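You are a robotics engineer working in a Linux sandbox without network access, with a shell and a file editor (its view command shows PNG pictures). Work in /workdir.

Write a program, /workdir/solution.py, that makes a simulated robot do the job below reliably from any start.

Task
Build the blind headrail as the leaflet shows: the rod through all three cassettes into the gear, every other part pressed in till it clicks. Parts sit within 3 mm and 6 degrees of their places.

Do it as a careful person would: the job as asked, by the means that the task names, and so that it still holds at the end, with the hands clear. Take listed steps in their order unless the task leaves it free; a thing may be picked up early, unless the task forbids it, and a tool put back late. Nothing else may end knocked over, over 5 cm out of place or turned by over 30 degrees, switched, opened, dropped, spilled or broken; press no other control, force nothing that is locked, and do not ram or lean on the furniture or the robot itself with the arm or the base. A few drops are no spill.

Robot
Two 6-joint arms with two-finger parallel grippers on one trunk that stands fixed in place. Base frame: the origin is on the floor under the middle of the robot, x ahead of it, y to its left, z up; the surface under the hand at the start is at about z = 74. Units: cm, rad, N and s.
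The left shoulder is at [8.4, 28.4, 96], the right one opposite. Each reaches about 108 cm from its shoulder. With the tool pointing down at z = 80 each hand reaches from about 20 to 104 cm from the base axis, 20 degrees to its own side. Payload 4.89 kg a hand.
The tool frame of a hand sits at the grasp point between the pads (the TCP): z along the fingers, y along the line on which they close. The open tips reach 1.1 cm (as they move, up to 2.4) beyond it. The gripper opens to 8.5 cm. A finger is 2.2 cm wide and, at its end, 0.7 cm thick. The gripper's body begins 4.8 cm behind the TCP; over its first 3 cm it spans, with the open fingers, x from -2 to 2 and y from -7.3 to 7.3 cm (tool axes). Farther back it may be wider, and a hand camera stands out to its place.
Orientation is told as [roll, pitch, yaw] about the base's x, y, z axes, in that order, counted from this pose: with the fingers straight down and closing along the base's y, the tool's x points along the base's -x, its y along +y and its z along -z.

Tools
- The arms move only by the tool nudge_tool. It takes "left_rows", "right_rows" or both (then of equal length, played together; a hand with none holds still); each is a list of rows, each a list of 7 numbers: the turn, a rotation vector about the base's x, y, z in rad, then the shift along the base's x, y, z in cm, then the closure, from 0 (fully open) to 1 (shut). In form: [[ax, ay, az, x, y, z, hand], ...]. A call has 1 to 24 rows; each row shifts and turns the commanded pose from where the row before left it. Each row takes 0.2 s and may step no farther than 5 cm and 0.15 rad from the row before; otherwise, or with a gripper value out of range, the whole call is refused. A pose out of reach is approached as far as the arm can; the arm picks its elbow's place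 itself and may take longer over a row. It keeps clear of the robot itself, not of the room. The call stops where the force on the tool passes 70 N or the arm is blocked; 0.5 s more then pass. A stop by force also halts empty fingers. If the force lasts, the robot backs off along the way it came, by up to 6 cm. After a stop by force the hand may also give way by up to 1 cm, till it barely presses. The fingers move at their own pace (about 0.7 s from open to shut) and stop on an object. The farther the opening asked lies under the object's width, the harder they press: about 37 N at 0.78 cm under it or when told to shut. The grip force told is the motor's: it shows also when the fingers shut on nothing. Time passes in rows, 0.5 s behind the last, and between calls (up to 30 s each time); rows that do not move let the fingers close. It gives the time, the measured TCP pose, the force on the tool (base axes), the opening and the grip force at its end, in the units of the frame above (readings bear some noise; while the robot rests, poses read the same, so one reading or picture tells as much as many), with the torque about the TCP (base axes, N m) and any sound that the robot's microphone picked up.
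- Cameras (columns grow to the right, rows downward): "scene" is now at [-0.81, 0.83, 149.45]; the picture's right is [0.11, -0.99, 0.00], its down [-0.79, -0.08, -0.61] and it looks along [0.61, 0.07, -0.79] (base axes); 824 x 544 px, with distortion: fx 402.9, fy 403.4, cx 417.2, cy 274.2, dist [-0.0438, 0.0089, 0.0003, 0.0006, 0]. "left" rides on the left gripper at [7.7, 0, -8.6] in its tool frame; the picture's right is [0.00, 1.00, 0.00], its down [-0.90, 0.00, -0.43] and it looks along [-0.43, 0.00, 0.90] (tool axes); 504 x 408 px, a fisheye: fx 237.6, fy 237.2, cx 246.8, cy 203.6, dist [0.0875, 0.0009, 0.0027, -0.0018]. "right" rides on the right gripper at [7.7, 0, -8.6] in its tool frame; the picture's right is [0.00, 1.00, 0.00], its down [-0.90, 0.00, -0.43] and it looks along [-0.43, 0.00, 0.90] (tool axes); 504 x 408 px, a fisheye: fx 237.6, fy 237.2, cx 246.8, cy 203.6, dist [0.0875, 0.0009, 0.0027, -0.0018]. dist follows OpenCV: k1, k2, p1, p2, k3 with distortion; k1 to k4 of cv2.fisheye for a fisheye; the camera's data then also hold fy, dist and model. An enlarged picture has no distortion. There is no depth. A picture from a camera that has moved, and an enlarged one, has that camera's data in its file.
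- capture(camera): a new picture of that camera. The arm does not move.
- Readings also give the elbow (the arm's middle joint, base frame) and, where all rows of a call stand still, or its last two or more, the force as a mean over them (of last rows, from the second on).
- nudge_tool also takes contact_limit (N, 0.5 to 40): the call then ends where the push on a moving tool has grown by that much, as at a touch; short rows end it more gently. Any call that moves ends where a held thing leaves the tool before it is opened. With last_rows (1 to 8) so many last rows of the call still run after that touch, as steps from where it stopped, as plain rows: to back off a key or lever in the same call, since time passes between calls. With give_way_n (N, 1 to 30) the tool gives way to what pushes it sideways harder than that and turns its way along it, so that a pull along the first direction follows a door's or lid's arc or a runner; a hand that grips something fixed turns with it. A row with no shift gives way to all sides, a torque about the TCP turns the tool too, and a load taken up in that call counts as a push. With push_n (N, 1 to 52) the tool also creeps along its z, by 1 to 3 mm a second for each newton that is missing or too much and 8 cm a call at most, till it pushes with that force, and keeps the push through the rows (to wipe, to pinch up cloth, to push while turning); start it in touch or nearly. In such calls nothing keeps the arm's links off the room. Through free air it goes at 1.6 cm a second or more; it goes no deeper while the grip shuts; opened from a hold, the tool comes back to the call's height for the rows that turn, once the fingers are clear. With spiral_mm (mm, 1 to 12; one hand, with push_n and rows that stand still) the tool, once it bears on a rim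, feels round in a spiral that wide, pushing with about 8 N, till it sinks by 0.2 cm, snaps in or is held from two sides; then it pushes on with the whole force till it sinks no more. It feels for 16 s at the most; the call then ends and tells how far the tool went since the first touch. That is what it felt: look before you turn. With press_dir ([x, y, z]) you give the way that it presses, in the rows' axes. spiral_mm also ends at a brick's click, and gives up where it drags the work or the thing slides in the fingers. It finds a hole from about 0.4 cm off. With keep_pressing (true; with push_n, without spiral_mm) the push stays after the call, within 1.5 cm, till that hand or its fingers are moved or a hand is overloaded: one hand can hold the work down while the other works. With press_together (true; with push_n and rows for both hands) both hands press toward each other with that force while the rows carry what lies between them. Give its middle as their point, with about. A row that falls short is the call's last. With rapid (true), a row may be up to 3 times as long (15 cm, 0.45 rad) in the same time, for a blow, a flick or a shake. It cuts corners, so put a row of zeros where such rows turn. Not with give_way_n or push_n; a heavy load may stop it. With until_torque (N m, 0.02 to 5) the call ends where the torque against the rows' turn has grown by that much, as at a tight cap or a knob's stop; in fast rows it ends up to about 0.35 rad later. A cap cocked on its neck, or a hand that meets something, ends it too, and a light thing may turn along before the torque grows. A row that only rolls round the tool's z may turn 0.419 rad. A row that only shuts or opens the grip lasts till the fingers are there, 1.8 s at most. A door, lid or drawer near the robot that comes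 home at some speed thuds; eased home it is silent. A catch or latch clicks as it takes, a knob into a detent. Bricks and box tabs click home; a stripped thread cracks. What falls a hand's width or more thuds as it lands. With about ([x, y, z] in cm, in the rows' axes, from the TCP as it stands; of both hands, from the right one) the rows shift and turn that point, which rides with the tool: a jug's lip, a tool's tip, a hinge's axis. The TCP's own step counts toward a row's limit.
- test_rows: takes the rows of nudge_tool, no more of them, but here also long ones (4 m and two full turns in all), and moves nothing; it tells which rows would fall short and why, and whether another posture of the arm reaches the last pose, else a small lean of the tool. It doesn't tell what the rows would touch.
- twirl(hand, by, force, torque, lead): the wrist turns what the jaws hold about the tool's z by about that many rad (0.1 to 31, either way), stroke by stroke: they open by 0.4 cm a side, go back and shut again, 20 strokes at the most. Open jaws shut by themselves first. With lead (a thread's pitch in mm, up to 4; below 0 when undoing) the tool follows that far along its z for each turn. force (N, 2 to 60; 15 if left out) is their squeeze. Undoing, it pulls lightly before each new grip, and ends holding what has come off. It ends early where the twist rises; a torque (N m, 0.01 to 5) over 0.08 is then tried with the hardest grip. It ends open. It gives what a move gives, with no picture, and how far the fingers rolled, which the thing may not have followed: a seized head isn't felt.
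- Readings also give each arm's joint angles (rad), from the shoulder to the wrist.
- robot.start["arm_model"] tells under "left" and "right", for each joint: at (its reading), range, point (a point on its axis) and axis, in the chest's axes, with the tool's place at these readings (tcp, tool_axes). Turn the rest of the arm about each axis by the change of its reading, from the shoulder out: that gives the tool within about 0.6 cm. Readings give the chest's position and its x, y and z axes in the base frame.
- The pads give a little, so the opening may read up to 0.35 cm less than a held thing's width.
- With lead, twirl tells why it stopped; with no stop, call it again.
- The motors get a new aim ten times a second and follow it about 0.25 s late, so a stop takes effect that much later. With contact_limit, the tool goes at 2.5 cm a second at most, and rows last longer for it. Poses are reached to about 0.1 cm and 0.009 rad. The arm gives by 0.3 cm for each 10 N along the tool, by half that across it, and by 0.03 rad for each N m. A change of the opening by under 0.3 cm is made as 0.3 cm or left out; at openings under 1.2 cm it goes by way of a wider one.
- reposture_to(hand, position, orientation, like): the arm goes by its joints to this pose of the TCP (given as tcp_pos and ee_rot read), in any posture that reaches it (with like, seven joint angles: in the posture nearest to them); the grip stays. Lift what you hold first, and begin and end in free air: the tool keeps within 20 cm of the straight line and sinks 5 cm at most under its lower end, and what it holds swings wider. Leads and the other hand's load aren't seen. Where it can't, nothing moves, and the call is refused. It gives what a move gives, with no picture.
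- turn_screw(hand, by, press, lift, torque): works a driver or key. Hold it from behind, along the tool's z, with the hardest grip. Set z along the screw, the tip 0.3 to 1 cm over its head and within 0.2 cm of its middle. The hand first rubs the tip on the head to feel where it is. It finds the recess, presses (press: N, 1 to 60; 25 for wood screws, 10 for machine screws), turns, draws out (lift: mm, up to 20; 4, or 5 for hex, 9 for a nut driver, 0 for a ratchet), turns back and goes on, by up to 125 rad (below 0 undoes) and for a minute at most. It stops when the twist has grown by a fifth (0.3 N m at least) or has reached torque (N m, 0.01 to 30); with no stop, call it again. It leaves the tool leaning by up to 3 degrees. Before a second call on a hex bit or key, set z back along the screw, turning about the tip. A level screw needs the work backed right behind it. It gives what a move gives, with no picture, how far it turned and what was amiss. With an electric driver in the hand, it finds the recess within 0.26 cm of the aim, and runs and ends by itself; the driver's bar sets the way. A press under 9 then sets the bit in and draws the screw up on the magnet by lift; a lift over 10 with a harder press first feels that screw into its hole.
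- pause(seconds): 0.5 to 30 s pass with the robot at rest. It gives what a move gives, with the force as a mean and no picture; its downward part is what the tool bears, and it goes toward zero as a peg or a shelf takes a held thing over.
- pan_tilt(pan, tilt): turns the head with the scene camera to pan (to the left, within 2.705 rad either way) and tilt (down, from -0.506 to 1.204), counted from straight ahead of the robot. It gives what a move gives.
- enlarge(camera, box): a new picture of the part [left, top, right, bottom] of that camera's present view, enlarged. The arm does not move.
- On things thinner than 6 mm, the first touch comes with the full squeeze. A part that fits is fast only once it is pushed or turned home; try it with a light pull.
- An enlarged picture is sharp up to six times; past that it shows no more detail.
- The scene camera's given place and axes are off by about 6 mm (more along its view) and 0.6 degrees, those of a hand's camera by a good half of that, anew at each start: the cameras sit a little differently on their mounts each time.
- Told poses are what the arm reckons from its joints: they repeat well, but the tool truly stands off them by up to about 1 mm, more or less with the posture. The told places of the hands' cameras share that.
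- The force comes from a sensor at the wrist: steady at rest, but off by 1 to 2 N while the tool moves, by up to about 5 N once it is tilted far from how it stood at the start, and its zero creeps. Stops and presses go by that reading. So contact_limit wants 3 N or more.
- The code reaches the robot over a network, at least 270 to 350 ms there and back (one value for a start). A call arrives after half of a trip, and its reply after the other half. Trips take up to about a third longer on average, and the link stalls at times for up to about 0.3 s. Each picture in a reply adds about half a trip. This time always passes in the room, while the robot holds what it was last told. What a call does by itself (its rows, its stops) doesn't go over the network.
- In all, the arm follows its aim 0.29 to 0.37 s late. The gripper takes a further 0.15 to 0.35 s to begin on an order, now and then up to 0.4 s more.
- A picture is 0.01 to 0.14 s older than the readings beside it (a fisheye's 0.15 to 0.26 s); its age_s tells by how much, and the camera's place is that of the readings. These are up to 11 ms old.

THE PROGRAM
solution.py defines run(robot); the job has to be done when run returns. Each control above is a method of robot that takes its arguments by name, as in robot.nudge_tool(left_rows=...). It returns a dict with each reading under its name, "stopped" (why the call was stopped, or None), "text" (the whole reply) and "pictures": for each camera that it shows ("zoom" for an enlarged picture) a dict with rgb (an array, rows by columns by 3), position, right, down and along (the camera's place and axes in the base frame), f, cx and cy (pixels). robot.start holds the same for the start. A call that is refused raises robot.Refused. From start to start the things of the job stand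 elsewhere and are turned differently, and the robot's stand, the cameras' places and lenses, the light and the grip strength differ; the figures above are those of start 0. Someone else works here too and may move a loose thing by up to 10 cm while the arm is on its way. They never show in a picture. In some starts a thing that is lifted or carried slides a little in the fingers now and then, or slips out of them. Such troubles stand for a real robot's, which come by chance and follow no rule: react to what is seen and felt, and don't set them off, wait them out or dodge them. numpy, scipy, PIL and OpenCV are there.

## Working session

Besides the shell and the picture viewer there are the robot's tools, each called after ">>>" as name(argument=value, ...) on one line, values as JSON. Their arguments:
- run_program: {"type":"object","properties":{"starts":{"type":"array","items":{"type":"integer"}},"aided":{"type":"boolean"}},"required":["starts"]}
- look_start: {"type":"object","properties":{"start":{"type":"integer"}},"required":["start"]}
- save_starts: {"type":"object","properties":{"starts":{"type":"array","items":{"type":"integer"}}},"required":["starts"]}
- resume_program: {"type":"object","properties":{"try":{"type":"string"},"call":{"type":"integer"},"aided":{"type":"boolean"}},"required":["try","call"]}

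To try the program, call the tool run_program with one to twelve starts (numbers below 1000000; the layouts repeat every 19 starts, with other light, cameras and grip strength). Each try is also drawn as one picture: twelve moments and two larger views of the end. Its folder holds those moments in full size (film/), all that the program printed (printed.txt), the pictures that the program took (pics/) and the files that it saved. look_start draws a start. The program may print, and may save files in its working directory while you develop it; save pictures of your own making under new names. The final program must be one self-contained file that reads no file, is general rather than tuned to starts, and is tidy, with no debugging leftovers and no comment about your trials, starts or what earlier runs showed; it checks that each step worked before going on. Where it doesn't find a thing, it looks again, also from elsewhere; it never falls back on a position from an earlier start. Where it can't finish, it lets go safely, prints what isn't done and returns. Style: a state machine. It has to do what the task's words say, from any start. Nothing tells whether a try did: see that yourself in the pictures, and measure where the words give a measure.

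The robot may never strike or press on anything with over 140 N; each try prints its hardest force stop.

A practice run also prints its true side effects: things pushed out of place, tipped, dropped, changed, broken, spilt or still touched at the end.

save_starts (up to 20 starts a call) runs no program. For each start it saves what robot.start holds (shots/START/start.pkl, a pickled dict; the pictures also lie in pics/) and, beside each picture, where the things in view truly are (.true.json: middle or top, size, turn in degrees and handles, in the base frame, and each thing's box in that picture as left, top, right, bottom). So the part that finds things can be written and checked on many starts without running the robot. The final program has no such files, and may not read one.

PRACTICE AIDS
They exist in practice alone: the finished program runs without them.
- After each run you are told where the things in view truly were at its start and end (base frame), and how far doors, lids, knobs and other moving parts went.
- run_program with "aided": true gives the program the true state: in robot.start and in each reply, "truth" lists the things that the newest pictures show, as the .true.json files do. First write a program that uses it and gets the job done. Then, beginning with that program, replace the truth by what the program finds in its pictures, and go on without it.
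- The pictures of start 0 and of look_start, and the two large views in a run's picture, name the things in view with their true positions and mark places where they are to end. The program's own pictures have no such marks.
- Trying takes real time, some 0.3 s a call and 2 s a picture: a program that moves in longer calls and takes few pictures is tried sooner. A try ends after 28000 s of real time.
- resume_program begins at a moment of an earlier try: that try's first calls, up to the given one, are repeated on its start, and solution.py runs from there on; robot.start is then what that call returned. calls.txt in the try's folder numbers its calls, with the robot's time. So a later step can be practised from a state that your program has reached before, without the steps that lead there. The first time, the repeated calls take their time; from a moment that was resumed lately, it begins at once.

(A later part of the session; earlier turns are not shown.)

```bash
cd /workdir && cat src/g_find.py
```

```text
# ----------------------------------------------------------------------------------------------
# Finding things in pictures.
# ----------------------------------------------------------------------------------------------

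LEVEL = np.array([1.0, 1.0, 0.03, 0.002, 0.002, 0.1])
LOOSE = np.array([1.0, 1.0, 0.6, 0.15, 0.15, 0.2])
ON_BOARD = np.array([0.5, 0.5, 0.08, 0.002, 0.002, 0.03])
IN_HAND = np.array([0.4, 0.1, 0.4, 0.005, 0.12, 0.005])
UNMOVED = np.array([0.04, 0.04, 0.04, 0.005, 0.008, 0.005])
UNTURNED = np.array([0.2, 0.1, 0.2, 0.005, 0.008, 0.005])


@dataclass(eq=False)
class Part:
    """A loose part. score: how well it was seen; sure: a hand's camera has told how it lies."""
    kind: Kind
    pose: np.ndarray
    score: float
    sure: bool = False

    @property
    def place(self):
        return self.pose[:3, 3]

    @property
    def up(self):
        """Its own axis that points upward."""
        return nearest_axis(self.pose[2, :3])


def outline(view, T, box, grow=0):
    """A mask of where a box shows in the view."""
    mask = np.zeros(view.rgb.shape[:2], np.uint8)
    hull = cv2.convexHull(np.clip(view.project(apply(T, corners(box))), -1e4, 1e4).astype(np.int32))
    cv2.fillConvexPoly(mask, hull, 1)
    if grow:
        cv2.polylines(mask, [hull], True, 1, int(2 * grow))
    return mask > 0


def find_board(view):
    centre = (56, 0, TABLE_HEIGHT + BOARD_THICKNESS)
    seeds = [pose(rot(Z, yaw), centre) for yaw in np.arange(-114, -65, 1.5)]
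    score, T = search(view, BOARD, seeds, grid(np.zeros(3), (22, 24), 0.8), 0.8)[0]
    T = refine([view], BOARD, T, [1, 1, 0.01, 1e-4, 1e-4, 0.03], (0.6, 0.4, 0.3))
    return T if score > 0.55 else None


def find_channel(view, rail, near, turn):
    """The rough pose of the channel, turned by up to so many degrees from near."""
    seeds = [turned(near, Z, yaw) for yaw in np.arange(-turn, turn + 1, 1.5)]
    score, T = search(view, rail, seeds, grid(np.zeros(3), (15, 25), 0.4), 0.4)[0]
    return refine([view], rail, T, LEVEL, (0.4, 0.3)) if score > 0.45 else None


def find_leaflet(view, board):
    behind = board @ pose(rot(Z, 90), (0, 28, -BOARD_THICKNESS))
    seeds = [turned(behind, Z, yaw) for yaw in np.arange(-40, 41, 2)]
    T = search(view, LEAFLET, seeds, grid(np.zeros(3), (16, 30), 0.7), 0.7)[0][1]
    return refine([view], LEAFLET, T, [1, 1, 0.2, 0.005, 0.1, 0.05], (1.0, 0.6, 0.4))


def shows_dots(view, T):
    """Whether both dark dots show on a clip at this pose, or else its top is turned away."""
    if angle(view.eye - T[:3, 3], T[:3, 2]) > 72:
        return True
    ring = np.array([rot(Z, a) @ (0.5 * X) for a in range(0, 360, 45)])
    spots = np.array([np.vstack([np.zeros(3), ring]) + (0, y, 0.83) for y in (-0.8, 0.8)])
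    brightness = sample(view.smooth, view.project(apply(T, spots))).mean(2)
    return (brightness[:, 0] < 0.92 * np.percentile(brightness[:, 1:], 20, axis=1)).all()


def looks_like(view, kind, T):
    """Whether the view has the kind's colours where a part at this pose would be."""
    inside = outline(view, T, (-0.8 * kind.half, 0.8 * kind.half))
    if inside.sum() < 20:
        return False
    if kind.colour in ("blue", "red"):
        return (view.colours[kind.colour][inside] > 0.2).mean() > 0.45
    if max((view.colours[c][inside] > 0.45).mean() for c in ("blue", "red")) > 0.3:
        return False
    if kind.colour == "grey":
        return shows_dots(view, T)
    around = outline(view, T, kind.box, 1.5 * view.scale(T[:3, 3])) & ~outline(view, T, kind.box)
    brightness = view.smooth.mean(2)
    return np.percentile(brightness[inside], 35) < 0.8 * np.percentile(brightness[around], 60)


def rim_gap(board, place):
    """How far a place is outside the board (inside: below 0), and the way outward."""
    local = apply(inv(board), place)[:2]
    axis = (np.abs(local) - BOARD_HALF).argmax()
    return abs(local[axis]) - BOARD_HALF[axis], board[:3, axis] * np.sign(local[axis])


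def ground(board, place):
    return board[2, 3] - BOARD_THICKNESS * (rim_gap(board, place)[0] > 0)


def resting_poses(kind, ups, place, board):
    """The ways in which a part may lie at a place: flat, or leaning over the board's rim."""
    gap, outward = rim_gap(board, place)
    slopes, level = [np.eye(3)], ground(board, place)
    if abs(gap) < 3.5:
        slopes += [rot(np.cross(Z, outward), lean) for lean in (12, 23)]
        level = board[2, 3] - BOARD_THICKNESS / 2
    poses = []
    for up in ups:
        R = standing_on(up)
        full = 180 if kind is PLUG or (kind.two_way and abs(up @ Z) > 0.9) else 360
        poses += [pose(slope @ rot(Z, yaw) @ R, [*place[:2], level + kind.drop(R)])
                  for slope in slopes for yaw in range(0, full, 12)]
    return poses


def tumbled_poses(kind, place, board):
    """The ways in which a part may lean on something or lie on it."""
    poses = []
    for k, rise in enumerate(np.linspace(-1, 1, 190)):
        up = rot(Z, 137.508 * k) @ (np.sqrt(1 - rise ** 2), 0, rise)
        R = rot(unit(np.cross(up, Z) + 1e-6 * X), angle(up, Z))
        if up[1] >= 0 or not kind.two_way:
            poses += [pose(rot(Z, yaw) @ R, [*place[:2], ground(board, place) + kind.drop(R) + height])
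                      for yaw in range(0, 360, 15) for height in (0.2, 1.7, 3.2, 4.5)]
    return poses


def at_depth(views, shape, T):
    """The pose moved along the line of sight of the view before to where the last one shows it."""
    sight = unit(T[:3, 3] - views[-2].eye)
    return search(views[-1], shape, [T], np.outer(np.arange(-2.4, 2.5, 0.15), sight), 0.2)[0][1]


def distinct(poses, count, degrees):
    """The first so many poses that differ in their turn or height."""
    kept = []
    for T in poses:
        if all(turn_between(T, other) > degrees or abs(T - other)[2, 3] > 2.5 for other in kept):
            kept.append(T)
            if len(kept) == count:
                break
    return kept


def find_near(view, kind, seeds, spread, reach=2.25, count=6, possible=lambda T: True):
    """The poses of a part that best fit the view within reach of the seeds, the best first."""
    found = search(view, kind.shape, seeds, grid(np.zeros(3), reach, 0.25), 0.25)
    likely = (T for score, T in found[:count ** 2 + 4] if score > 0.42 and possible(T))
    poses = [refine([view], kind.shape, T, spread, (0.35, 0.25, 0.15, 0.1)) for T in distinct(likely, count, 11)]
    poses = [T for T in poses if looks_like(view, kind, T)]
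    if kind in (GEAR, CASSETTE):
        poses += [T @ pose(rot(X, 180)) for T in poses]
    return sorted(poses, key=lambda T: -merit([view], kind.shape, T))


def find_again(view, shape, T, reach, turn, spread):
    """The pose of a thing that should lie within reach (cm) and turn (degrees) of T."""
    seeds = [turned(T, Z, yaw) for yaw in np.linspace(-turn, turn, 7)]
    best = search(view, shape, seeds, grid(np.zeros(3), reach, reach / 10), reach / 10)[0][1]
    return max((refine([view], shape, start, spread) for start in (T, best)),
               key=lambda found: merit([view], shape, found))


def settle(view, kind, T, board):
    """The pose made level, if the part seems to lie flat on the table or the board."""
    up = max((T[:3, :3] @ axis for axis in (*kind.ups, *np.eye(3), *-np.eye(3))), key=lambda up: up[2])
    R = aligning(up, Z) @ T[:3, :3]
    height = ground(board, T[:3, 3]) + kind.drop(R)
    if angle(up, Z) > 4 or abs(T[2, 3] - height) > 0.35:
        return T
    level = pose(R, view.on_plane(view.project(T[:3, 3]), height))
    return refine([view], kind.shape, level, LEVEL, (0.15, 0.1, 0.07))


def plug_merit(view, T):
    """The plug has few edges, so how well it covers what is red counts too."""
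    red, mask = view.colours["red"] > 0.15, outline(view, T, PLUG.box)
    covered = (red & mask).sum() / max((red | mask).sum(), 1)
    return 60 * support([view], PLUG.shape, T) + 100 * covered + 100 * min(covered, 0.85)


def find_held(view, shape, T):
    """The pose of a held part, which may have slid and turned between the pads."""
    x, y, z = view.tool[:3, :3].T
    seeds = [turned(T, y, swing) for swing in range(-48, 49, 4)]
    slides = grid(np.zeros(3), 1.8, 0.15)[:, :2] @ (x, z)
    guesses = [(shifted(T, aside * y), spread, likely) for aside in (0, -0.15, 0.15)
               for spread, likely in ((UNMOVED, 1.0), (UNTURNED, 0.7), (IN_HAND, 0.3))]
    slid = search(view, shape, seeds, np.vstack([slides + aside * y for aside in (0, -0.15, 0.15)]), 0.15)
    guesses += [(start, IN_HAND, 0.0) for start in distinct((start for _, start in slid), 5, 3)]
    bonus, found = 6 + 0.05 * len(view.edges(shape, T)[0]), []
    for start, spread, likely in guesses:
        fit = refine([view], shape, start, spread, (0.3, 0.2, 0.12, 0.07)[spread is UNMOVED:], view.tool)
        score = plug_merit(view, fit) if shape is PLUG.shape else merit([view], shape, fit)
        found.append((score + likely * bonus, fit))
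    return max(found, key=lambda item: item[0])[1]


def find_rail(view, rail, T):
    """The pose of the channel in a close view; None if it isn't near T."""
    rail = rail.joined(RIBS, np.zeros(3))
    marks = rail.crosswise()
    found = find_again(view, rail, T, 1.0, 2.4, ON_BOARD)
    along = found[:3, 0]
    found = shifted(found, along * (along @ (T - found)[:3, 3]))
    shift = max(np.arange(-1.2, 1.21, 0.06), key=lambda d: merit([view], marks, shifted(found, d * along)) - 8 * abs(d))
    T = refine([view], rail, shifted(found, shift * along), ON_BOARD, (0.15, 0.1, 0.06))
    return T if support([view], rail, T) > 0.45 and support([view], marks, T) > 0.25 else None


def floor_darkness(views, channel, end):
    """How much darker the channel's floor is at one end (-1 or 1) than farther in."""
    ratios = []
    for view in views:
        levels = []
        for x in (16.9, 14.9):
            points = grid((end * x, 0, FLOOR_TOP), (0.6, 1.0), 0.1)
            free = ~hidden_by(apply(inv(channel), view.eye), points, CHANNEL.boxes)
            points = apply(channel, points[free])
            points = points[view.shows(points)]
            if len(points) > 40:
                levels.append(np.median(sample(view.smooth, view.project(points))) + 5)
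        if len(levels) == 2:
            ratios.append(np.log(levels[1] / levels[0]))
    return float(np.median(ratios)) if ratios else 0.0


def label_evidence(views, T):
    """Above 0 if the views show lettering on top of a gear at this pose, below 0 if it is bare."""
    xs, ys = np.meshgrid(np.linspace(-1.25, -0.85, 5), np.linspace(-1.15, 1.15, 60), indexing="ij")
    points = apply(T, np.dstack([xs, ys, np.full_like(xs, 2.29)]))
    total = 0.0
    for view in views:
        if angle(view.eye - points[2, 30], T[:3, 2]) < 68 and view.shows(points[2]).all():
            rows = sample(view.smooth, view.project(points)).mean(2)
            ripple = np.std(rows - cv2.blur(rows, (15, 1))) / (rows.mean() + 10)
            total += np.clip(400 * (ripple - 0.07), -25, 25)
    return total


def chamfer_evidence(views, T):
    """Above 0 if the plug's lower end at this pose is the one that shows cut corners."""
    x, y, z = PLUG.half - 0.02
    cut = apply(T, [(along, side * (y - c), end * (z - PLUG_CHAMFER + c)) for along in (-x, x)
                    for side in (-1, 1) for end in (-1, 1) for c in (0, PLUG_CHAMFER)])
    redness = {-1: [], 1: []}
    for view, end, side in itertools.product(views, redness, (-1, 1)):
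        hull = cv2.convexHull(view.project(cut).astype(np.float32))
        edge = np.array([(along, side * (y - 0.02), end * (z - 0.02)) for along in np.linspace(-x, x, 12)])
        edge = edge[view.shows(apply(T, edge))]
        uv, inner = view.project(apply(T, edge)), view.project(apply(T, 0.9 * edge))
        for at, inside in zip(uv, inner):
            beyond = -cv2.pointPolygonTest(hull, tuple(map(float, at)), True) / view.scale(T[:3, 3])
            red, full = sample(view.colours["red"], np.array([at, inside]))
            if beyond > 0.025 and full > 0.1:
                redness[end].append(np.clip(red / full, 0, 1))
    count = min(map(len, redness.values()))
    return 100 * float(np.mean(redness[1]) - np.mean(redness[-1])) * min(count / 3, 1) if count else 0.0


def way_up(views, kind, T):
    """The pose or its upside-down double, whichever the views show, and how sure that is."""
    if kind is CLIP:
        return T, np.inf
    flipped = T @ pose(rot(X, 180))
    if kind is PLUG:
        lead = chamfer_evidence(views, T)
    else:
        lead = merit(views, kind.shape, T) - merit(views, kind.shape, flipped)
    if kind is GEAR:
        lead += label_evidence(views, T) - label_evidence(views, flipped)
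    return (T if lead >= 0 else flipped), abs(lead)


def peaks(image, blur, apart, floor):
    """Pixels, some way apart, that cover all places where the blurred picture is above floor."""
    image = cv2.GaussianBlur(image.astype(np.float32), (0, 0), blur)
    found = []
    while image.max() > floor:
        found.append(np.array(cv2.minMaxLoc(image)[3]))
        cv2.circle(image, tuple(map(int, found[-1])), int(apart), 0, -1)
    return found


def hints(view, height, masked):
    """Where a view suggests a part: (colour, place) each. masked: (pose, box) of known things."""
    scale = view.scale(view.on_plane(view.centre, height))
    free = np.ones(view.rgb.shape[:2], bool)
    for T, box in masked:
        free &= ~outline(view, T, box, 0.25 * scale)
    found = []
    for colour in ("blue", "red"):
        mask = view.colours[colour] > 0.25
        found += [(colour, uv) for uv in peaks(mask & free, scale, 3 * scale, 0.5)]
        mask = cv2.erode((view.colours[colour] > 0.45).astype(np.uint8), np.ones((5, 5)))
        free &= cv2.dilate(mask, np.ones((13, 13))) == 0
    brightness = np.log(view.smooth.mean(2) + 8)
    filled = cv2.morphologyEx(brightness, cv2.MORPH_CLOSE, np.ones((int(7.5 * scale),) * 2))
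    dark = np.minimum(filled - brightness, 0.6) * free
    found += [("dark", uv) for uv in peaks(dark, 1.2 * scale, 4 * scale, 0.2)]
    maps = np.maximum(view.edge_maps(2) - 0.35, 0)[:, :-1, :-1]
    maps = [cv2.GaussianBlur(m * cv2.resize(free.astype(np.float32), m.shape[::-1]), (0, 0), 0.6 * scale)
            for m in maps]
    crossing = np.sort(maps, axis=0)[:-3].sum(0)
    found += [("grey", 2 * uv) for uv in peaks(crossing, 0.2 * scale, 1.3 * scale, 0.035)]
    return [(colour, view.on_plane(uv, height)) for colour, uv in found]


def changes(earlier, views, board, gone, known):
    """Where views differ from earlier pictures, the clearest first. gone, known: (pose, box) of things."""
    height, found = board[2, 3] + 2.0, []
    for old, view in zip(earlier, views):
        scale = view.scale(view.on_plane(view.centre, height))
        change = np.sqrt(view.smooth + 4) - np.sqrt(smoothed(old) + 4)
        change = np.abs(change - np.median(change[::4, ::4], axis=(0, 1))).max(2) > 0.55
        change = cv2.morphologyEx(change.astype(np.float32), cv2.MORPH_OPEN, np.ones((3, 3)))
        for things, weight in ((gone, 0.04), (known, 0.0)):
            for T, box in things:
                change[outline(view, T, box, 0.6 * scale)] *= weight
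        strength = cv2.GaussianBlur(change, (0, 0), scale)
        found += [(strength[v, u], view.on_plane((u, v), height)) for u, v in peaks(change, scale, 4 * scale, 0.015)]
    places = []
    for _, place in sorted(found, key=lambda item: -item[0]):
        if on_table(board, place) and all(np.linalg.norm(place - other) > 3.5 for other in places):
            places.append(place)
    return places


def best_view(views, place):
    """The view that has the place farthest from its border."""
    def inside(view):
        uv = view.project(place)
        return np.minimum(uv, view.size - uv).min() / view.scale(place)

    return max(views, key=inside)


def still_there(views, part):
    view, shape = best_view(views, part.place), part.kind.shape
    T = refine([view], shape, part.pose, [0.3, 0.3, 0.1, 0.03, 0.03, 0.05], (0.35, 0.25, 0.15))
    return (distance(T, part.pose) < 0.6 and support([view], shape, T) > 0.5
            and looks_like(view, part.kind, T))


def find_parts(views, board, masked, kinds, any_side=False):
    """All loose parts of these kinds that the views show, the clearest first."""
    found, tried = [], []
    for view in views:
        for (colour, place), kind in itertools.product(hints(view, board[2, 3] + 1, masked), kinds):
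            if (colour != kind.colour or not on_table(board, place)
                    or any(k is kind and np.linalg.norm(place - p) < 1.0 for k, p in tried)):
                continue
            tried.append((kind, place))
            best = best_view(views, place)
            seeds = resting_poses(kind, kind.ups if any_side or kind is not CLIP else kind.ups[:1], place, board)
            poses = find_near(best, kind, seeds, LOOSE if abs(rim_gap(board, place)[0]) < 3.5 else LEVEL)
            found += [Part(kind, T, support([best], kind.shape, T)) for T in poses[:1]]
    parts = []
    for part in sorted(found, key=lambda p: -p.score):
        if part.score > 0.5 and not any(overlap(part, other) for other in parts):
            parts.append(part)
    return parts


def on_table(board, place):
    x, y, _ = apply(inv(board), place)
    return abs(x) < 63 and -21 < y < 50


def overlap(a, b):
    return min(box_distance(p.place, q.pose, q.kind.box) - 0.8 * p.kind.half.min()
               for p, q in ((a, b), (b, a))) < 0


def find_rod(views, board):
    """The pose of the rod, from the brass that the views show; None if there is too little."""
    height = board[2, 3] + ROD_ON_RESTS
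    points = []
    for view in views:
        rows, columns = np.nonzero(view.colours["brass"][::2, ::2] > 0.3)
        points.append(view.on_plane(2.0 * np.column_stack([columns, rows]), height)[:, :2])
    points = np.unique(np.round(np.vstack(points) / 0.25), axis=0) * 0.25
    if len(points) < 40:
        return None
    best = None
    for yaw in np.arange(-90, 90, 1.0):
        along, across = (points @ rot(Z, yaw)[:2, :2]).T
        counts, bounds = np.histogram(across, np.arange(across.min(), across.max() + 1, 0.3))
        counts = np.convolve(counts, [1, 1, 1], "same")
        if best is None or counts.max() > best[0]:
            middle = bounds[counts.argmax()] + 0.15
            best = counts.max(), yaw, middle, np.sort(along[np.abs(across - middle) < 0.6])
    _, yaw, middle, along = best
    covered = np.searchsorted(along, along + 2 * ROD_HALF_LENGTH + 0.5) - np.arange(len(along))
    along = along[covered.argmax():][:covered.max()]
    if along[-1] - along[0] < 20:
        return None
    T = pose(rot(Z, yaw), rot(Z, yaw) @ [(along[0] + along[-1]) / 2, middle, height])
    return refine(views, ROD, T, [1, 0.3, 0.03, 0.002, 0.002, 0.02], (0.5, 0.3, 0.2), T)


def place_rod(views, board):
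    """The pose of the loose rod from two close views, which also tell how high its ends lie."""
    T = find_rod(views[:1], board)
    if T is None:
        return None
    ends = apply(T, np.outer((-1, 1), ROD_HALF_LENGTH * X))
    rays = (views[0].eye - ends) / (views[0].eye - ends)[:, 2:]

    def brass(line):
        points = np.linspace(*line, 80)
        points = points[views[1].shows(points)]
        return np.clip(sample(views[1].colours["brass"], views[1].project(points)), 0, 0.5).sum() if len(points) else 0

    a, b = max((ends + rays * np.c_[[u, v]] for u, v in itertools.product(np.arange(-2.2, 6, 0.2), repeat=2)), key=brass)
    T = pose(aligning(unit((b - a) * (1, 1, 0)), b - a) @ rot(Z, heading(b - a)), (a + b) / 2)
    for view, reach in zip(views, (7.0, 1.0)):
        T = refine(views, ROD, slide_rod(view, T, reach), [0.2, 0.3, 0.3, 0.002, 0.02, 0.02], (0.3, 0.2, 0.12), T)
    heights = apply(inv(board) @ T, np.outer((-1, 1), ROD_HALF_LENGTH * X))[:, 2]
    for level in (ROD_ON_RESTS, ROD_HALF_WIDTH):
        if np.abs(heights - level).max() < 0.45:
            T = pose(rot(Z, heading(T[:3, 0])), [*T[:2, 3], board[2, 3] + level])
    return T if support(views, ROD, T) > 0.25 else None


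def slide_rod(view, T, reach):
    """The rod's pose moved along its axis to where the view shows its brass and its edges."""
    step = 0.05
    spare = round(reach / step)
    xs = (np.arange(-spare, round(2 * ROD_HALF_LENGTH / step) + spare) + 0.5) * step - ROD_HALF_LENGTH
    points = apply(T, np.outer(xs, X))
    side = unit(np.cross(T[:3, 0], view.eye - T[:3, 3]))
    uv = view.project(points + np.linspace(-0.55, 0.55, 23)[:, None, None] * side)
    brass = np.sort(sample(view.colours["brass"], uv[5:-5]), axis=0)[-3]
    brightness = np.log(sample(view.smooth, uv).mean(2) + 8)
    glare = brightness[9:-9].max(0) - np.maximum(brightness[0], brightness[-1])
    votes = view.shows(points) * np.clip(np.maximum(brass - 0.2, glare - 0.5), -0.1, 0.1)
    sums = np.convolve(votes, np.ones(len(xs) - 2 * spare), "valid")
    shifts = np.arange(-spare, spare + 1)
    return shifted(T, shifts[(sums - 0.01 * np.abs(shifts)).argmax()] * step * T[:3, 0])


def find_held_rod(own, scene, T):
    """The pose of the held rod, which may have slid and swung between the pads; None if it is gone."""
    x, y, z = own.tool[:3, :3].T
    grip = own.tool[:3, 3] + 2.0 * z
    seeds = [pose(None, grip) @ pose(rot(y, swing)) @ pose(None, -grip) @ T for swing in np.arange(-15, 15.1, 0.5)]
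    start = search(scene, ROD, seeds, np.outer(np.arange(-1.0, 1.01, 0.1), z), 0.1)[0][1]
    poses = [refine([own, scene], ROD, slide_rod(scene, first, 5.0), [0.2, 0.08, 0.2, 0.002, 0.02, 0.003],
                    (0.25, 0.15, 0.1), own.tool) for first in (T, start)]
    best = max(poses, key=lambda found: merit([scene], ROD, found))
    if support([scene], ROD, best) < 0.3:
        return None
    ends = apply(inv(T) @ best, np.outer((-1, 1), ROD_HALF_LENGTH * X))
    if np.abs(ends[:, 2]).max() > 0.45:
        return best
    unturned = T @ pose(None, ends.mean(0) * X)
    return refine([own], ROD, unturned, [0.01, 0.04, 0.005, 0.001, 0.001, 0.002], (0.2, 0.1), own.tool)
```

```bash
cd /workdir && sed -n 290,545p src/j_job.py
```

```text
                place = best[:3, 3]
                if sureness > 20 and len(views) >= (2 if fit > 0.7 else 3) or len(views) == 5:
                    break
            elif len(views) >= (3 if poses else 2):
                break
        if fit > 0.5:
            part.pose, part.sure = best, True
        return fit > 0.5

    def inspect(self):
        if self.examine(self.part):
            return State.PICK
        self.bench.loose.remove(self.part)
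        self.doubted.append(self.part)
        raise Trouble(f"no {self.part.kind.name} shows where one was seen")

    def fitters(self):
        """The arms that could take the chosen part to its seat, the one nearest to the part first."""
        arms = self.nearest_arms(self.part.place)
        if self.aside:
            return arms
        seat = (self.bench.channel @ self.seat()[0])[:3, 3]
        return [arm for arm in arms if arm.linkage.covers(seat)] or self.nearest_arms(seat)[:1]

    def pick(self):
        bench, part, kind = self.bench, self.part, self.part.kind
        options = picks(bench, self.nearest_arms(part.place), self.fitters(), part, self.aside)
        tried = list(itertools.islice(options, self.skips))
        for arm, grasp, top in itertools.chain(options, tried):
            at = part.pose @ grasp.tool
            if self.bring(arm, backed_off(at), [at]):
                break
        else:
            return self.make_room()
        gap = min(arm.room(at, bench.obstacles(part), grasp.opening), USUAL_GAP)
        arm.set_opening(grasp.opening)
        view = self.look_at_part(arm, part.pose)
        view.blinds += bench.blinds()
        T = find_again(view, kind.shape, part.pose, 1.5, 18, [0.5, 0.5, 0.1, 0.03, 0.03, 0.1])
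        T = settle(view, kind, T, bench.board)
        if support([view], kind.shape, T) < 0.45 or distance(T, part.pose) > 1.0:
            part.sure = False
            return State.INSPECT
        part.pose, at = T, T @ grasp.tool
        if arm.room(at, bench.obstacles(part), grasp.opening) < gap - 0.12:
            return State.PICK
        self.arm, self.grasp, self.top, self.taken_at, self.skips = arm, grasp, top, at, 0
        part.sure = False
        self.take()
        bench.loose.remove(part)
        self.lift_off()
        return State.INSERT if top is None else State.SET_DOWN

    def take(self):
        """From its place behind the chosen grasp, the hand closes in on the part and grips it."""
        arm, kind, grasp = self.arm, self.part.kind, self.grasp
        at = self.part.pose @ grasp.tool
        if any(arm.steer(backed_off(at, way), step, 6) for way, step in ((3.5, 0.5), (0, 0.4))):
            if distance(arm.pose, at) > 0.3:
                raise Trouble(f"the hand met something on its way to the {kind.name}")
        self.hold = inv(grasp.tool)
        arm.grip(kind.grip_width if abs(grasp.tool[1, 1]) > 0.5 else grasp.width)
        self.check_grip()
        arm.carry(kind.box, self.hold)

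    def clear_above(self, T):
        """The pose raised no higher than the hand and its load need to be clear."""
        raised = [shifted(T, up * Z) for up in (3.0, 4.5, LIFT)]
        return next((T for T in raised if self.arm.room(T, self.obstacles(self.arm)) > 1.6), raised[-1])

    def lift_off(self):
        """Lifts the held part and, before it is turned, takes it away from the table's edge."""
        arm, board, taken = self.arm, self.bench.board, self.arm.aim
        arm.go(self.clear_above(taken), 1.0)
        inward = SAFE_FROM_EDGE - apply(inv(board), self.part.place)[1]
        goal = self.clear_above(shifted(taken, inward * board[:3, 1]))
        if inward > 1 and arm.room(goal, self.obstacles(arm)) > 1.0:
            arm.travel(goal, self.obstacles(arm))

    def make_room(self):
        """Where the hand can't get at a part, its nearest neighbour is put aside."""
        others = [p for p in self.bench.loose if p is not self.part and distance(p.pose, self.part.pose) < 10]
        self.part.sure = False
        if not others:
            raise Trouble(f"the hand can't get at the {self.part.kind.name}")
        self.part, self.aside = min(others, key=lambda p: distance(p.pose, self.part.pose)), True
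        return State.INSPECT

    def set_down(self):
        """Puts the held part down on a free spot, with the wanted side on top if that can be done."""
        bench, arm, part = self.bench, self.arm, self.part
        grasp = Grasp(inv(self.hold), self.grasp.width, self.grasp.width + 1.4)
        tops = [self.top] * (self.top is not None) + [nearest_axis(-grasp.tool[:3, 2])]
        options = (T for top in tops
                   for T in itertools.islice(placings(bench, arm, self.fitters(), part, grasp, top), 12))
        for T in options:
            at = T @ grasp.tool
            if self.bring(arm, self.clear_above(at), [at]):
                break
        else:
            raise Trouble(f"there is no place for the {part.kind.name}")
        arm.go(shifted(at, 2 * Z))
        self.measure_hold()
        at = T @ inv(self.hold)
        if arm.room(at, bench.obstacles(), grasp.opening) < 0.03:
            arm.go(shifted(arm.aim, 3 * Z))
            return State.SET_DOWN
        if not arm.steer(shifted(at, 0.4 * Z), 0.4, 5):
            arm.steer(shifted(at, -0.5 * Z), 0.08, 3)
        part.pose = shifted(T, (arm.pose[:3, 3] - at[:3, 3]) * (1, 1, 0))
        part.sure = abs(arm.pose[2, 3] - at[2, 3]) < 0.6
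        arm.let_go(grasp.opening)
        bench.loose.append(part)
        arm.go(backed_off(arm.aim), 1.0)
        return State.CHOOSE

    def seat(self):
        """The present step's seat in the channel's frame, and the way along x to the free side."""
        kind, x = self.steps[0]
        return pose(None, (x, 0, kind.seat_height)), 1 if x <= 0 else -1

    def measure_seat(self, part_pose):
        """The channel's pose, from a look at the stretch by the seat, past a part at this pose."""
        seat, inward = self.seat()
        view = self.arm.look(self.round_rail(seat[0, 3] + 5.0 * inward, 7.5, 4.5))
        view.blinds.append((part_pose, [np.add(box, [[-0.05], [0.05]]) for box in self.part.kind.shape.solid]))
        return self.measure_channel(view)

    def insert(self):
        """Lowers the held part into its seat, by what one picture shows of both, and lets go."""
        bench, arm, kind = self.bench, self.arm, self.part.kind
        seat, inward = self.seat()
        seat = max(kind.twins(seat), key=lambda T: inward * (T @ inv(self.hold))[0, 0])
        rim = WALL_TOP + kind.half[2] - kind.seat_height
        channel = bench.channel

        def at(height, along=kind.entry_shift, across=0.0):
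            return channel @ shifted(seat, (along, across, height)) @ inv(self.hold)

        def descend(goal, step, limit):
            return arm.steer(goal, step, limit, apply(self.hold, -kind.half * Z))

        if not self.bring(arm, at(rim + 3.3), [at(0)]):
            raise Trouble(f"the hand finds no way to the {kind.name}'s seat")
        self.measure_hold()
        if self.grip_is_poor():
            self.top = Z
            return State.SET_DOWN
        channel = self.measure_seat(self.part.pose)
        arm.clicked = False
        for across in (0, 0, 0.05, -0.05, 0, 0.1, -0.1, 0, 0.16, -0.16):
            descend(at(rim + 0.9), 0.5, 6)
            if across == 0:
                self.measure_hold()
                channel = self.measure_seat(self.part.pose)
            if not any(descend(at(rim + h, across=across), 0.12, 4) for h in (0.55, 0.2, -0.7)):
                break
        else:
            raise Trouble(f"the {kind.name} doesn't go into the channel")
        return State.LOWER

    def lower(self):
        """Takes the held part down to its seat and lets go. A tight one is pushed in while it is held."""
        arm, kind, channel = self.arm, self.part.kind, self.bench.channel

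        def height():
            return (inv(channel) @ arm.pose @ self.hold)[2, 3] - kind.seat_height

        if kind.tight:
            arm.press(arm.pose[2, 3] - height() - 0.35, MAX_PRESS)
        else:
            for _ in range(4):
                if height() > 0.9:
                    arm.move(shifted(arm.aim, (0.7 - height()) * Z), 0.2, contact_limit=6)
            if kind.entry_shift:
                arm.move(shifted(arm.aim, -0.9 * kind.entry_shift * channel[:3, 0] - 0.1 * Z), 0.12, contact_limit=4)
            for _ in range(3):
                arm.move(shifted(arm.aim, -(height() + 0.3) * Z), 0.1, contact_limit=6)
                if height() < 0.4:
                    break
        self.part.pose, self.in_seat = arm.pose @ self.hold, True
        arm.let_go(arm.opening + 1.2)
        arm.go(shifted(arm.aim, 5.5 * Z), 1.0)
        return State.PRESS

    def grip_is_poor(self):
        """Whether the part has slid so that the fingers would meet the channel or hold it askew."""
        kind = self.part.kind
        tips = apply(inv(self.hold), [(x, 0, tip_reach(kind.grip_width)) for x in (-1.1, 1.1)])
        too_deep = kind is not CLIP and tips[:, 2].min() + kind.seat_height < WALL_TOP - 0.15
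        return too_deep or angle(self.hold[:3, 2], -Z) > 20

    def pressing_pose(self):
        kind, (seat, inward) = self.part.kind, self.seat()
        top = apply(seat, (0.8 * kind.grip_shift, 0, kind.half[2]))
        return self.bench.channel @ grasp_at(top, -Z, -inward * Y, kind.press_opening, 0).tool

    def measure_seating(self):
        """Looks at the part in the channel. Returns its pose against its seat."""
        bench, arm, kind = self.bench, self.arm, self.part.kind
        seat = self.seat()[0]
        channel = self.measure_seat(bench.channel @ seat)
        view = self.look_at_part(arm, channel @ seat)
        view.blinds.append((channel, bench.rail.boxes))
        self.part.pose = find_held(view, kind.shape, channel @ seat)
        if support([view], kind.shape, self.part.pose) < 0.35 and not arm.clicked:
            self.in_seat = False
            raise Trouble(f"the {kind.name} doesn't show in its seat")
        return inv(channel @ seat) @ self.part.pose

    def press(self):
        """Presses the part home with the fingertips, till it clicks, and looks whether it sits."""
        arm, kind = self.arm, self.part.kind
        above = shifted(self.pressing_pose(), 4.5 * Z)
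        if distance(arm.pose, above) > 3 and not self.bring(arm, above):
            raise Trouble(f"the hand finds no way to the {kind.name}")
        off = self.measure_seating()
        for _ in range(2):
            askew = turn_between(off, pose()) > kind.max_lean or abs(off[0, 3]) > 0.3 + 0.035 * kind.max_lean
            if arm.clicked or askew or off[2, 3] > 1.9:
                break
            touch = self.pressing_pose()
            arm.set_opening(kind.press_opening)
            arm.steer(shifted(touch, (max(off[2, 3], 0) + 1.2) * Z), 0.5)
            arm.press(touch[2, 3] - 0.4, MAX_PRESS)
            arm.go(shifted(arm.aim, 1.5 * Z), 0.5)
            arm.asked_opening = kind.grip_width + 1.8
            arm.go(shifted(touch, 4.5 * Z))
            off = self.measure_seating()
        self.in_seat = False
        if arm.clicked or kind.tight and is_seated(off):
            return self.finish_part()
        self.troubles += 1
        return State.REGRIP

    def finish_part(self):
        kind, seat = self.part.kind, self.seat()[0]
        self.bench.mount(kind.shape, kind.box, seat[:3, 3])
        self.mounted.append((kind, seat))
        return self.finish_step()

    def regrip(self):
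        """Grips a part that hasn't clicked. A tight one is stood upright where it is, any other pulled."""
        arm, part, kind = self.arm, self.part, self.part.kind
        self.grasp = min(mounting_grasps(kind)[:2], key=lambda g: turn_between(part.pose @ g.tool, arm.pose))
        seat = max(kind.twins(self.bench.channel @ self.seat()[0]), key=lambda T: T[:3, 0] @ part.pose[:3, 0])
        arm.set_opening(self.grasp.opening)
        self.take()
        if kind.tight:
            foot = apply(part.pose, -kind.half * Z) - apply(seat, -kind.half * Z)
            arm.go(shifted(seat, foot * Z) @ inv(self.hold), 0.4)
            return State.LOWER
        if not self.lifts_channel():
            arm.go(shifted(arm.aim, (LIFT - TEST_PULL) * Z), 1.0)
            return State.INSERT
        arm.move(shifted(arm.aim, -TEST_PULL * Z), 0.2, contact_limit=6)
```

```bash
cd /workdir && cat src/f_arm.py src/h_bench.py
```

```text
class Trouble(Exception):
    """A step didn't go as planned."""


def enlarge(robot, name, lens, camera, points):
    """Enlarges the box that the points take in a camera's plain picture."""
    q = apply(inv(camera), points)
    q[:, 2] = np.maximum(q[:, 2], 1.0)
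    matrix = np.array([[lens["f"], 0, lens["cx"]], [0, lens.get("fy", lens["f"]), lens["cy"]], [0, 0, 1]])
    project = cv2.fisheye.projectPoints if lens.get("model") == "fisheye" else cv2.projectPoints
    distortion = np.array(lens.get("dist", np.zeros(4)), float)
    uv = project(q[None], np.zeros(3), np.zeros(3), matrix, distortion)[0].reshape(-1, 2)
    size = np.array(np.shape(lens["rgb"])[1::-1])
    low = np.clip(uv.min(0), 0, size - 40)
    high = np.clip(uv.max(0), low + 40, size)
    return robot.enlarge(camera=name, box=[int(v) for v in (*low, *high)])["pictures"]["zoom"]


class Head:
    """The scene camera."""

    def __init__(self, robot):
        self.robot, self.lens, self.correction = robot, None, np.eye(4)

    def turn_to(self, pan, tilt):
        self.robot.pan_tilt(pan=pan, tilt=tilt)
        self.lens = self.robot.capture(camera="scene")["pictures"]["scene"]

    def look(self, points):
        picture = enlarge(self.robot, "scene", self.lens, camera_pose(self.lens), points)
        return View(picture, self.correction)

    def overview(self):
        rows, columns = np.shape(self.lens["rgb"])[:2]
        reply = self.robot.enlarge(camera="scene", box=[40, 0, columns - 40, rows - 44])
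        return View(reply["pictures"]["zoom"], self.correction)

    def tiles(self, board):
        """Close views that together cover the board and the table round it."""
        return [self.look(apply(board, corners(((x0, y0, -0.9), (x1, y1, 3.1)))))
                for y0, y1 in ((-21, 9), (3, 38)) for x0, x1 in ((15, 58), (-21, 21), (-58, -15))]


class Arm:
    """One arm with its hand and camera. aim is the pose that it was last told to take."""

    def __init__(self, robot, name):
        self.robot, self.name = robot, name
        start = robot.start
        self.linkage = Linkage(start["arm_model"][name], np.array(start["chest position"]))
        self.read(start)
        self.aim = self.pose
        self.asked_opening = self.opening
        self.lens = start["pictures"][name]
        self.mount = inv(self.pose) @ camera_pose(self.lens)
        self.correction = np.eye(4)
        self.home = pose(DOWN, (42, np.copysign(47, self.linkage.base[1]), 104))
        self.load = np.zeros((0, 4))
        self.clicked = False

    def read(self, reply):
        R = Rotation.from_euler("xyz", reply[self.name + "_ee_rot"]).as_matrix() @ DOWN
        self.pose = pose(R, reply[self.name + "_tcp_pos"])
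        self.opening = reply[self.name + "_grip_width"]
        self.force = np.array(reply[self.name + "_wrist_force"])

    def rows(self, poses):
        closure = float(np.clip(1 - self.asked_opening / FULL_OPENING, 0, 1))
        return [[*map(float, rotvec(B @ inv(A))), *map(float, B[:3, 3] - A[:3, 3]), closure]
                for A, B in zip([self.aim] + poses, poses)]

    def follow(self, poses, **options):
        """Goes through the poses, one a row. Returns why it stopped early, or None."""
        for first in range(0, len(poses), 24):
            start, chunk = self.aim, poses[first:first + 24]
            reply = self.robot.nudge_tool(**{self.name + "_rows": self.rows(chunk)}, **options)
            self.read(reply)
            heard = reply["text"].lower().partition("heard")[2]
            self.clicked |= "snap" in heard or "click" in heard
            self.aim = chunk[-1]
            give = 1.6 + 0.05 * np.linalg.norm(self.force)
            astray = distance(self.pose, self.aim) > give or turn_between(self.pose, self.aim) > 6
            if reply["stopped"] or astray:
                self.aim = self.pose
                if "row's line" in (reply["stopped"] or "") and turn_between(start, chunk[-1]) < 1e-3:
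                    way = unit(chunk[-1][:3, 3] - start[:3, 3])
                    self.aim = shifted(start, way * (way @ (self.pose - start)[:3, 3]))
                return reply["stopped"] or "it fell short"
        return None

    def move(self, goal, step=1.5, **options):
        """Goes straight to a pose, by step cm a row."""
        poses = between(self.aim, goal, shift=step, turn=min(0.1, 0.1 * step))
        return self.follow(poses + [goal], **options)

    def go(self, goal, step=1.5):
        """Like move, through what should be free air."""
        stopped = self.move(goal, step)
        if stopped and "left the tool" in stopped and not len(self.load):
            stopped = self.move(goal, step)
        if stopped:
            raise Trouble(f"the {self.name} hand was stopped: {stopped}")

    def steer(self, goal, step=0.15, limit=4, point=np.zeros(3)):
        """A careful move that brings a point of the tool frame exactly. True if it met something.

        The arm doesn't make very small turns, so those are made up for by a shift."""
        self.aim = shifted(self.aim, 0.6 * (self.pose - self.aim)[:3, 3])
        if turn_between(self.pose, goal) < 0.5:
            goal = pose(self.aim[:3, :3], apply(goal, point) - self.pose[:3, :3] @ point)
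        else:
            self.aim = self.aim @ twist([0, 0, 0, *rotvec(inv(self.aim) @ self.pose) / 2])
        return self.move(goal, step, contact_limit=limit) is not None

    def press(self, lowest, most):
        """Comes down to a touch and presses ever harder: till a click, so many N or this height."""
        rest = self.force
        self.move(shifted(self.aim, (lowest - self.aim[2, 3]) * Z), 0.15, contact_limit=5)
        for _ in range(30):
            push = self.force - rest
            if self.clicked or push[2] > most or self.pose[2, 3] < lowest:
                break
            step = 0.012 * push * (1, 1, 0) - 0.25 * Z
            self.follow([shifted(self.aim, share * step) for share in (0.5, 1, 1)])
        self.move(shifted(self.aim, (self.pose - self.aim)[2, 3] * Z), 0.5)

    def set_opening(self, opening):
        if abs(opening - self.asked_opening) > 0.05:
            self.asked_opening = opening
            self.follow([self.aim] * 3)

    def grip(self, width):
        """Squeezes a thing of this width with full force; the fingers go no farther if it slips."""
        self.set_opening(max(width - SQUEEZE, 0))

    @property
    def grips(self):
        """Whether something keeps the fingers apart."""
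        return self.opening > self.asked_opening + 0.25

    def carry(self, box, hold):
        """Notes the room that a held thing takes; hold is its pose in the tool frame."""
        self.load = placed(hold, spheres_in(box, 0.9, 0.1))

    def let_go(self, opening):
        self.set_opening(min(opening, FULL_OPENING))
        self.load = np.zeros((0, 4))

    def room(self, T, obstacles, opening=None):
        """The gap that the arm leaves at a pose, as it is or with an empty hand so far open."""
        posture = self.linkage.posture(T)
        if posture is None:
            return -np.inf
        if opening is None:
            spheres = np.vstack([hand_spheres(round(self.opening, 1)), self.load])
        else:
            spheres = hand_spheres(round(opening, 1))
        return min(clearance(posture[1], obstacles), clearance(placed(T, spheres), obstacles))

    def can_follow(self, poses, obstacles, gap):
        postures = [self.linkage.posture(T) for T in poses]
        if any(p is None for p in postures):
            return False
        if np.abs(np.diff([p[0] for p in postures])).max(initial=0) > 90:
            return False
        return all(self.room(T, obstacles) >= gap for T in poses)

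    def accepts(self, poses):
        """Asks the robot whether it would keep clear of itself."""
        picks = np.unique(np.linspace(0, len(poses) - 1, min(len(poses), 24)).round().astype(int))
        try:
            reply = self.robot.test_rows(**{self.name + "_rows": self.rows([poses[i] for i in picks])})
        except self.robot.Refused:
            return False
        return "would fall short" not in reply["text"]

    def route(self, goal, obstacles, then=()):
        """A clear way to the goal, as one pose a row, or None. The poses of then must work too."""
        start = self.aim
        gap = min(1.5, self.room(goal, obstacles) - 0.1, self.room(start, obstacles) - 0.1)
        if not np.isfinite(gap):
            return None
        stride = np.clip(2 * gap + 0.7, 1.5, 3.5)
        hub = self.linkage.base * (1, 0.35, 1) + (46, 0, 0)
        ways = [[]]
        for height in max(start[2, 3], goal[2, 3]) + np.array([0, 3, 7, 14]):
            a, b = (shifted(T, (height - T[2, 3]) * Z) for T in (start, goal))
            ways += [[a, b], [a, pose(goal[:3, :3], a[:3, 3]), b], [a, pose(start[:3, :3], b[:3, 3]), b],
                     [a] + [pose(T[:3, :3], [*hub[:2], height]) for T in (start, goal)] + [b]]
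        refusals = 0
        for way, long_way in itertools.product(ways, (False, True)):
            stops = [start] + way + [goal]
            legs = [between(A, B, long_way and turn_between(A, B) > 1, stride, 0.125)
                    for A, B in zip(stops, stops[1:]) if not np.allclose(A, B)]
            poses = [T for leg in legs for T in leg + leg[-1:]] or [goal]
            if refusals < 8 and self.can_follow([start] + poses, obstacles, gap):
                if self.accepts(poses + list(then)):
                    return poses
                refusals += 1
        return None

    def travel(self, goal, obstacles, then=()):
        """Goes to the goal by a clear way. False if there is none."""
        poses = self.route(goal, obstacles, then)
        if poses is None:
            return False
        stopped = self.follow(poses)
        if stopped:
            raise Trouble(f"the {self.name} hand was stopped on its way: {stopped}")
        self.aim = pose(self.aim[:3, :3], (self.aim[:3, 3] + self.pose[:3, 3]) / 2)
        return True

    def vantage(self, target, yaw, lean, away):
        """The pose from which the camera looks at a point, from so far away."""
        R = tool_rotation(yaw, lean)
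        return pose(R, target - R @ apply(self.mount, away * Z))

    def look(self, points):
        """An enlarged picture of the part of the view that holds the points."""
        picture = enlarge(self.robot, self.name, self.lens, self.pose @ self.mount, points)
        view = View(picture, self.correction)
        view.tool = view.told @ inv(self.mount)
        view.blinds.append((view.tool, hand_blind(self.opening)))
        return view


# ----------------------------------------------------------------------------------------------
# What is known of the bench, and the ways to pick a part up and to put it down.
# ----------------------------------------------------------------------------------------------

APPROACH, LIFT, USUAL_GAP, TIGHT_GAP = 6.0, 6.5, 0.15, -0.08
CHANNEL_BOXES = [((-CHANNEL_HALF_LENGTH, y0, 0), (CHANNEL_HALF_LENGTH, y1, top))
                 for y0, y1, top in ((-1.8, -1.46, 3.4), (-1.5, 1.5, 0.4), (1.46, 1.8, 3.4))]
OVER_CHANNEL = [((-19, -3.9, 2.6), (19, 3.9, 10)), ((-18, -1.2, 0), (18, 1.2, 3))]
ROD_BOX = ROD.solid[0]
ROD_RUN_UP = ((CHANNEL_HALF_LENGTH, -3.0, -1.0), (53.0, 3.0, 6.0))
WALLS = [((-90, -60, -75), (-70, 100, 120)), ((-90, 61, -75), (90, 80, 120))]


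class Bench:
    """Where the board, the leaflet, the channel, the loose rod and the loose parts are.

    unclear are places where a missing part may lie."""

    def __init__(self):
        self.board = self.leaflet = self.channel = self.rod = None
        self.loose, self.unclear = [], []
        self.rail, self.rail_boxes = CHANNEL, list(CHANNEL_BOXES)

    def mount(self, shape, box, offset):
        self.rail = self.rail.joined(shape, offset)
        self.rail_boxes.append(np.add(box, offset))

    def level(self, T):
        """A pose laid flat on the board."""
        return pose(rot(Z, heading(T[:3, 0])), [*T[:2, 3], self.board[2, 3]])

    def sheet(self, depth):
        """The pose and the box of the leaflet."""
        width, height = LEAFLET_SIZE
        return (self.leaflet @ pose(rot(Y, LEAFLET_LEAN)),
                ((-0.3, -width / 2, 0), (depth, width / 2, height)))

    def blinds(self):
        return [(self.channel, self.rail_boxes), (self.sheet(0.3)[0], [self.sheet(0.3)[1]])]

    def movables(self):
        """(pose, box) of the loose parts and the loose rod."""
        return [(p.pose, p.kind.box) for p in self.loose] + [(self.rod, ROD_BOX)] * (self.rod is not None)

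    def known(self):
        """(pose, box) of all that is known to be on the table."""
        return (self.movables() + [(T, box) for T, boxes in self.blinds() for box in boxes]
                + [(self.board, box) for box in ROD_RESTS])

    def could_rest(self, part, T):
        """Whether the part at this pose would neither float nor be inside something else."""
        points = placed(T, np.vstack([spheres_in(box, 0.8, 0.0) for box in part.kind.shape.solid]))
        others = [Obstacle(*thing) for thing in self.known() if thing[0] is not part.pose]
        return -0.65 < clearance(points, others + self.table()) < 0.8

    def things(self, without=None):
        """The obstacles on the table and round it."""
        found = [Obstacle(self.board, box, 0.25) for box in ROD_RESTS + WALLS]
        found.append(Obstacle(*self.sheet(9.0), 0.8))
        if without is not CHANNEL:
            found += [Obstacle(self.channel, box, 0.1) for box in self.rail_boxes]
        if self.rod is not None and without is not ROD:
            found.append(Obstacle(self.rod, ROD_BOX, 0.25))
        return found + [Obstacle(p.pose, p.kind.box, 0.1 if p.sure else 0.3)
                        for p in self.loose if p is not without]

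    def table(self):
        x, y = BOARD_HALF + 0.3
        return [Obstacle(self.board, ((-66, -21, -75), (66, 61, -BOARD_THICKNESS))),
                Obstacle(self.board, ((-x, -y, -3), (x, y, 0)))]

    def obstacles(self, without=None):
        if self.board is None:
            return [Obstacle(pose(), ((25, -100, 0), (130, 100, TABLE_HEIGHT + 8)))]
        return self.things(without) + self.table() + [Obstacle(pose(None, p), cube(4.5)) for p in self.unclear]

    def free_spots(self, near, without, arms):
        """Level places with room for a part, within the reach of these arms, the handiest first."""
        spots = apply(self.board, grid((0, 12, 1), (56, 20), 2.0))
        spots = spots[np.all([arm.linkage.covers(spots) for arm in arms], axis=0)]
        things = self.things(without) + [Obstacle(self.channel, ROD_RUN_UP)]
        room = np.min([box_distance(spots, o.pose, o.box) - o.margin for o in things], axis=0)
        good = (room > 4.5) & np.array([abs(rim_gap(self.board, s)[0]) > 3.9 for s in spots])
        cost = (np.linalg.norm(spots - near, axis=1) - 6 * np.minimum(room, 8)
                + 0.7 * np.linalg.norm(spots - self.channel[:3, 3], axis=1))
        chosen = []
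        for spot in spots[good][cost[good].argsort()]:
            if len(chosen) < 14 and all(np.linalg.norm(spot - other) > 5 for other in chosen):
                chosen.append(spot)
        return chosen


@dataclass(eq=False)
class Grasp:
    """A way to hold a part. tool: the tool's pose in the part's frame."""
    tool: np.ndarray
    width: float
    opening: float


def grasp_at(tips, approach, closing, width, gap):
    R = np.column_stack([np.cross(closing, approach), closing, approach])
    return Grasp(pose(R, tips - approach * tip_reach(width)), width, width + 2 * gap)


def mounting_grasps(kind):
    """From above, by the sides, with the tips above the channel's walls."""
    return [grasp_at(kind.grip_shift * X + (kind.half[2] - share * kind.grip_depth) * Z,
                     -Z, side * Y, kind.grip_width, gap)
            for gap in (0.9, 0.5, 0.3) for share in (1.0, 0.75)
            for side in ((-1, 1) if kind.two_way else (-1,))]


@functools.lru_cache(maxsize=None)
def firm_points(kind, axis):
    """Points of a part's middle plane at which pads that close along an axis would bear on both sides."""
    closing = np.eye(3)[axis]
    half = (kind.half - 0.04) * (1 - closing)
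    points = spheres_in((-half, half), 0.1, 0)[:, :3]
    for side in (-1, 1):
        gaps = [box_distance(points + side * (kind.half[axis] - inward) * closing, pose(), box)
                for box in kind.shape.solid for inward in (0.1, 0.35)]
        points = points[np.min(gaps, axis=0) < 0.03]
    return points


def bite(kind, closing, approach, tips):
    """How far the fingertips reach past the firm points between the pads, and the area of those."""
    points = firm_points(kind, int(np.abs(closing).argmax())) - tips
    depths = -points[np.abs(points @ np.cross(closing, approach)) < PAD_HALF_WIDTH - 0.25] @ approach
    return depths.max(initial=0), 0.01 * (depths > 0).sum()


def headroom(kind, grasp, up):
    """How far the hand stays above the ground where the part stands with this axis upward."""
    spheres = placed(grasp.tool, np.vstack([hand_spheres(round(w, 1)) for w in (grasp.width, grasp.opening)]))
    return (spheres[:, :3] @ up - spheres[:, 3]).min() + abs(kind.half @ up)


@functools.lru_cache(maxsize=None)
def moving_grasps(kind, up, to):
    """Grasps on a part whose axis up points upward, that can put it down with the axis to upward."""
    up, to = np.array(up), np.array(to)
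    if up @ to > 0.5:
        closings = [np.roll(up, k) for k in (1, 2)]
        ways = [(c, np.cross(c, up), lean) for lean in (0, 20, -20, 38, -38) for c in closings]
        ends = [(0, 0)] + [(end, beyond) for beyond in (-0.4, 0.2, 0.8) for end in (-1, 1)]
    else:
        ways = [(np.cross(up, to), to, lean) for lean in (38, 45, 52, 31, 59)]
        ends = [(0, 0)]
    firm, slight = [], []
    cases = itertools.product(ends, (0.9, 0.5, 0.3), (0.6, 0.3, 0.0, -0.3, -0.6, -1.0, -1.35, -1.8), ways)
    for (end, beyond), gap, depth, (closing, toward, lean) in cases:
        approach = -(np.cos(np.radians(lean)) * up + np.sin(np.radians(lean)) * toward)
        tips = depth * approach + end * (abs(kind.half @ toward) + beyond) * toward
        reach, area = bite(kind, closing, approach, tips)
        for side in sorted((-1, 1), key=lambda side: -side * np.cross(closing, approach) @ toward):
            grasp = grasp_at(tips, approach, side * closing, 2 * abs(kind.half @ closing), gap)
            if reach > 0.66 and headroom(kind, grasp, to) > USUAL_GAP:
                (firm if area > 1.2 and depth >= -1.0 else slight).append(grasp)
    return firm + slight


def backed_off(T, way=APPROACH):
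    return shifted(T, -way * T[:3, 2])


def has_room(arm, T, grasp, obstacles, gap=USUAL_GAP):
    """Whether the hand can come to T and leave it, open along its fingers and shut straight up."""
    checks = [(T, grasp.width, gap), (T, grasp.opening, gap), (backed_off(T), grasp.opening, 0.8)]
    checks += [(backed_off(T, way), grasp.opening, gap) for way in (1.5, 3.5)]
    checks += [(shifted(T, up * Z), grasp.width, gap) for up in (1.5, 3.5, LIFT)]
    return all(arm.room(at, obstacles, opening) >= least for at, opening, least in checks)


def direct_steps(part):
    """(axis to stand on top, grasps) for what brings a part nearer to its seat; None: mount it."""
    if part.up @ Z > 0.5:
        return [(None, mounting_grasps(part.kind))]
    tops = [Z] if part.up @ Z > -0.5 else [X, -X] * (part.kind in (CLIP, PLUG)) + [Y, -Y] * (part.kind is not CLIP)
    return [(to, moving_grasps(part.kind, tuple(part.up), tuple(to))) for to in tops]


def placings(bench, arm, fitters, part, grasp, to):
    """Poses in which the arm can put a part down so that one of fitters can go on with it."""
    obstacles, R = bench.obstacles(part), standing_on(to)
    taker = arm if arm in fitters else fitters[0]
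    for spot in bench.free_spots(part.place, part, (arm, taker)):
        height = ground(bench.board, spot) + part.kind.drop(R)
        poses = [pose(rot(Z, yaw) @ R, [*spot[:2], height]) for yaw in range(0, 360, 30)]
        for T in sorted(poses, key=lambda T: turn_between(T @ grasp.tool, DOWN)
                        + turn_between(T @ grasp.tool, part.pose @ grasp.tool)):
            if has_room(arm, T @ grasp.tool, grasp, obstacles) and any(
                    has_room(taker, T @ g.tool, g, obstacles)
                    for _, grasps in direct_steps(Part(part.kind, T, 1.0))
                    for g in grasps[:len(grasps) // 3]):
                yield T


def picks(bench, arms, fitters, part, aside):
    """(arm, grasp, axis to stand on top) for each way to go on with a part, the best first.

    fitters: the arms that reach the part's seat. aside: the part is only to be put out of the way."""
    obstacles = bench.obstacles(part)
    steps = [] if aside else direct_steps(part)
    steps.append((part.up, moving_grasps(part.kind, tuple(part.up), tuple(part.up))))
    for gap, (to, grasps) in itertools.product((USUAL_GAP, TIGHT_GAP), steps):
        roomy = ((arm, grasp) for grasp, arm in itertools.product(grasps, fitters if to is None else arms)
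                 if has_room(arm, part.pose @ grasp.tool, grasp, obstacles, gap))
        useful = ((arm, grasp, to) for arm, grasp in itertools.islice(roomy, 16)
                  if to is None or next(placings(bench, arm, fitters, part, grasp, to), None) is not None)
        yield from itertools.islice(useful, 6)
```

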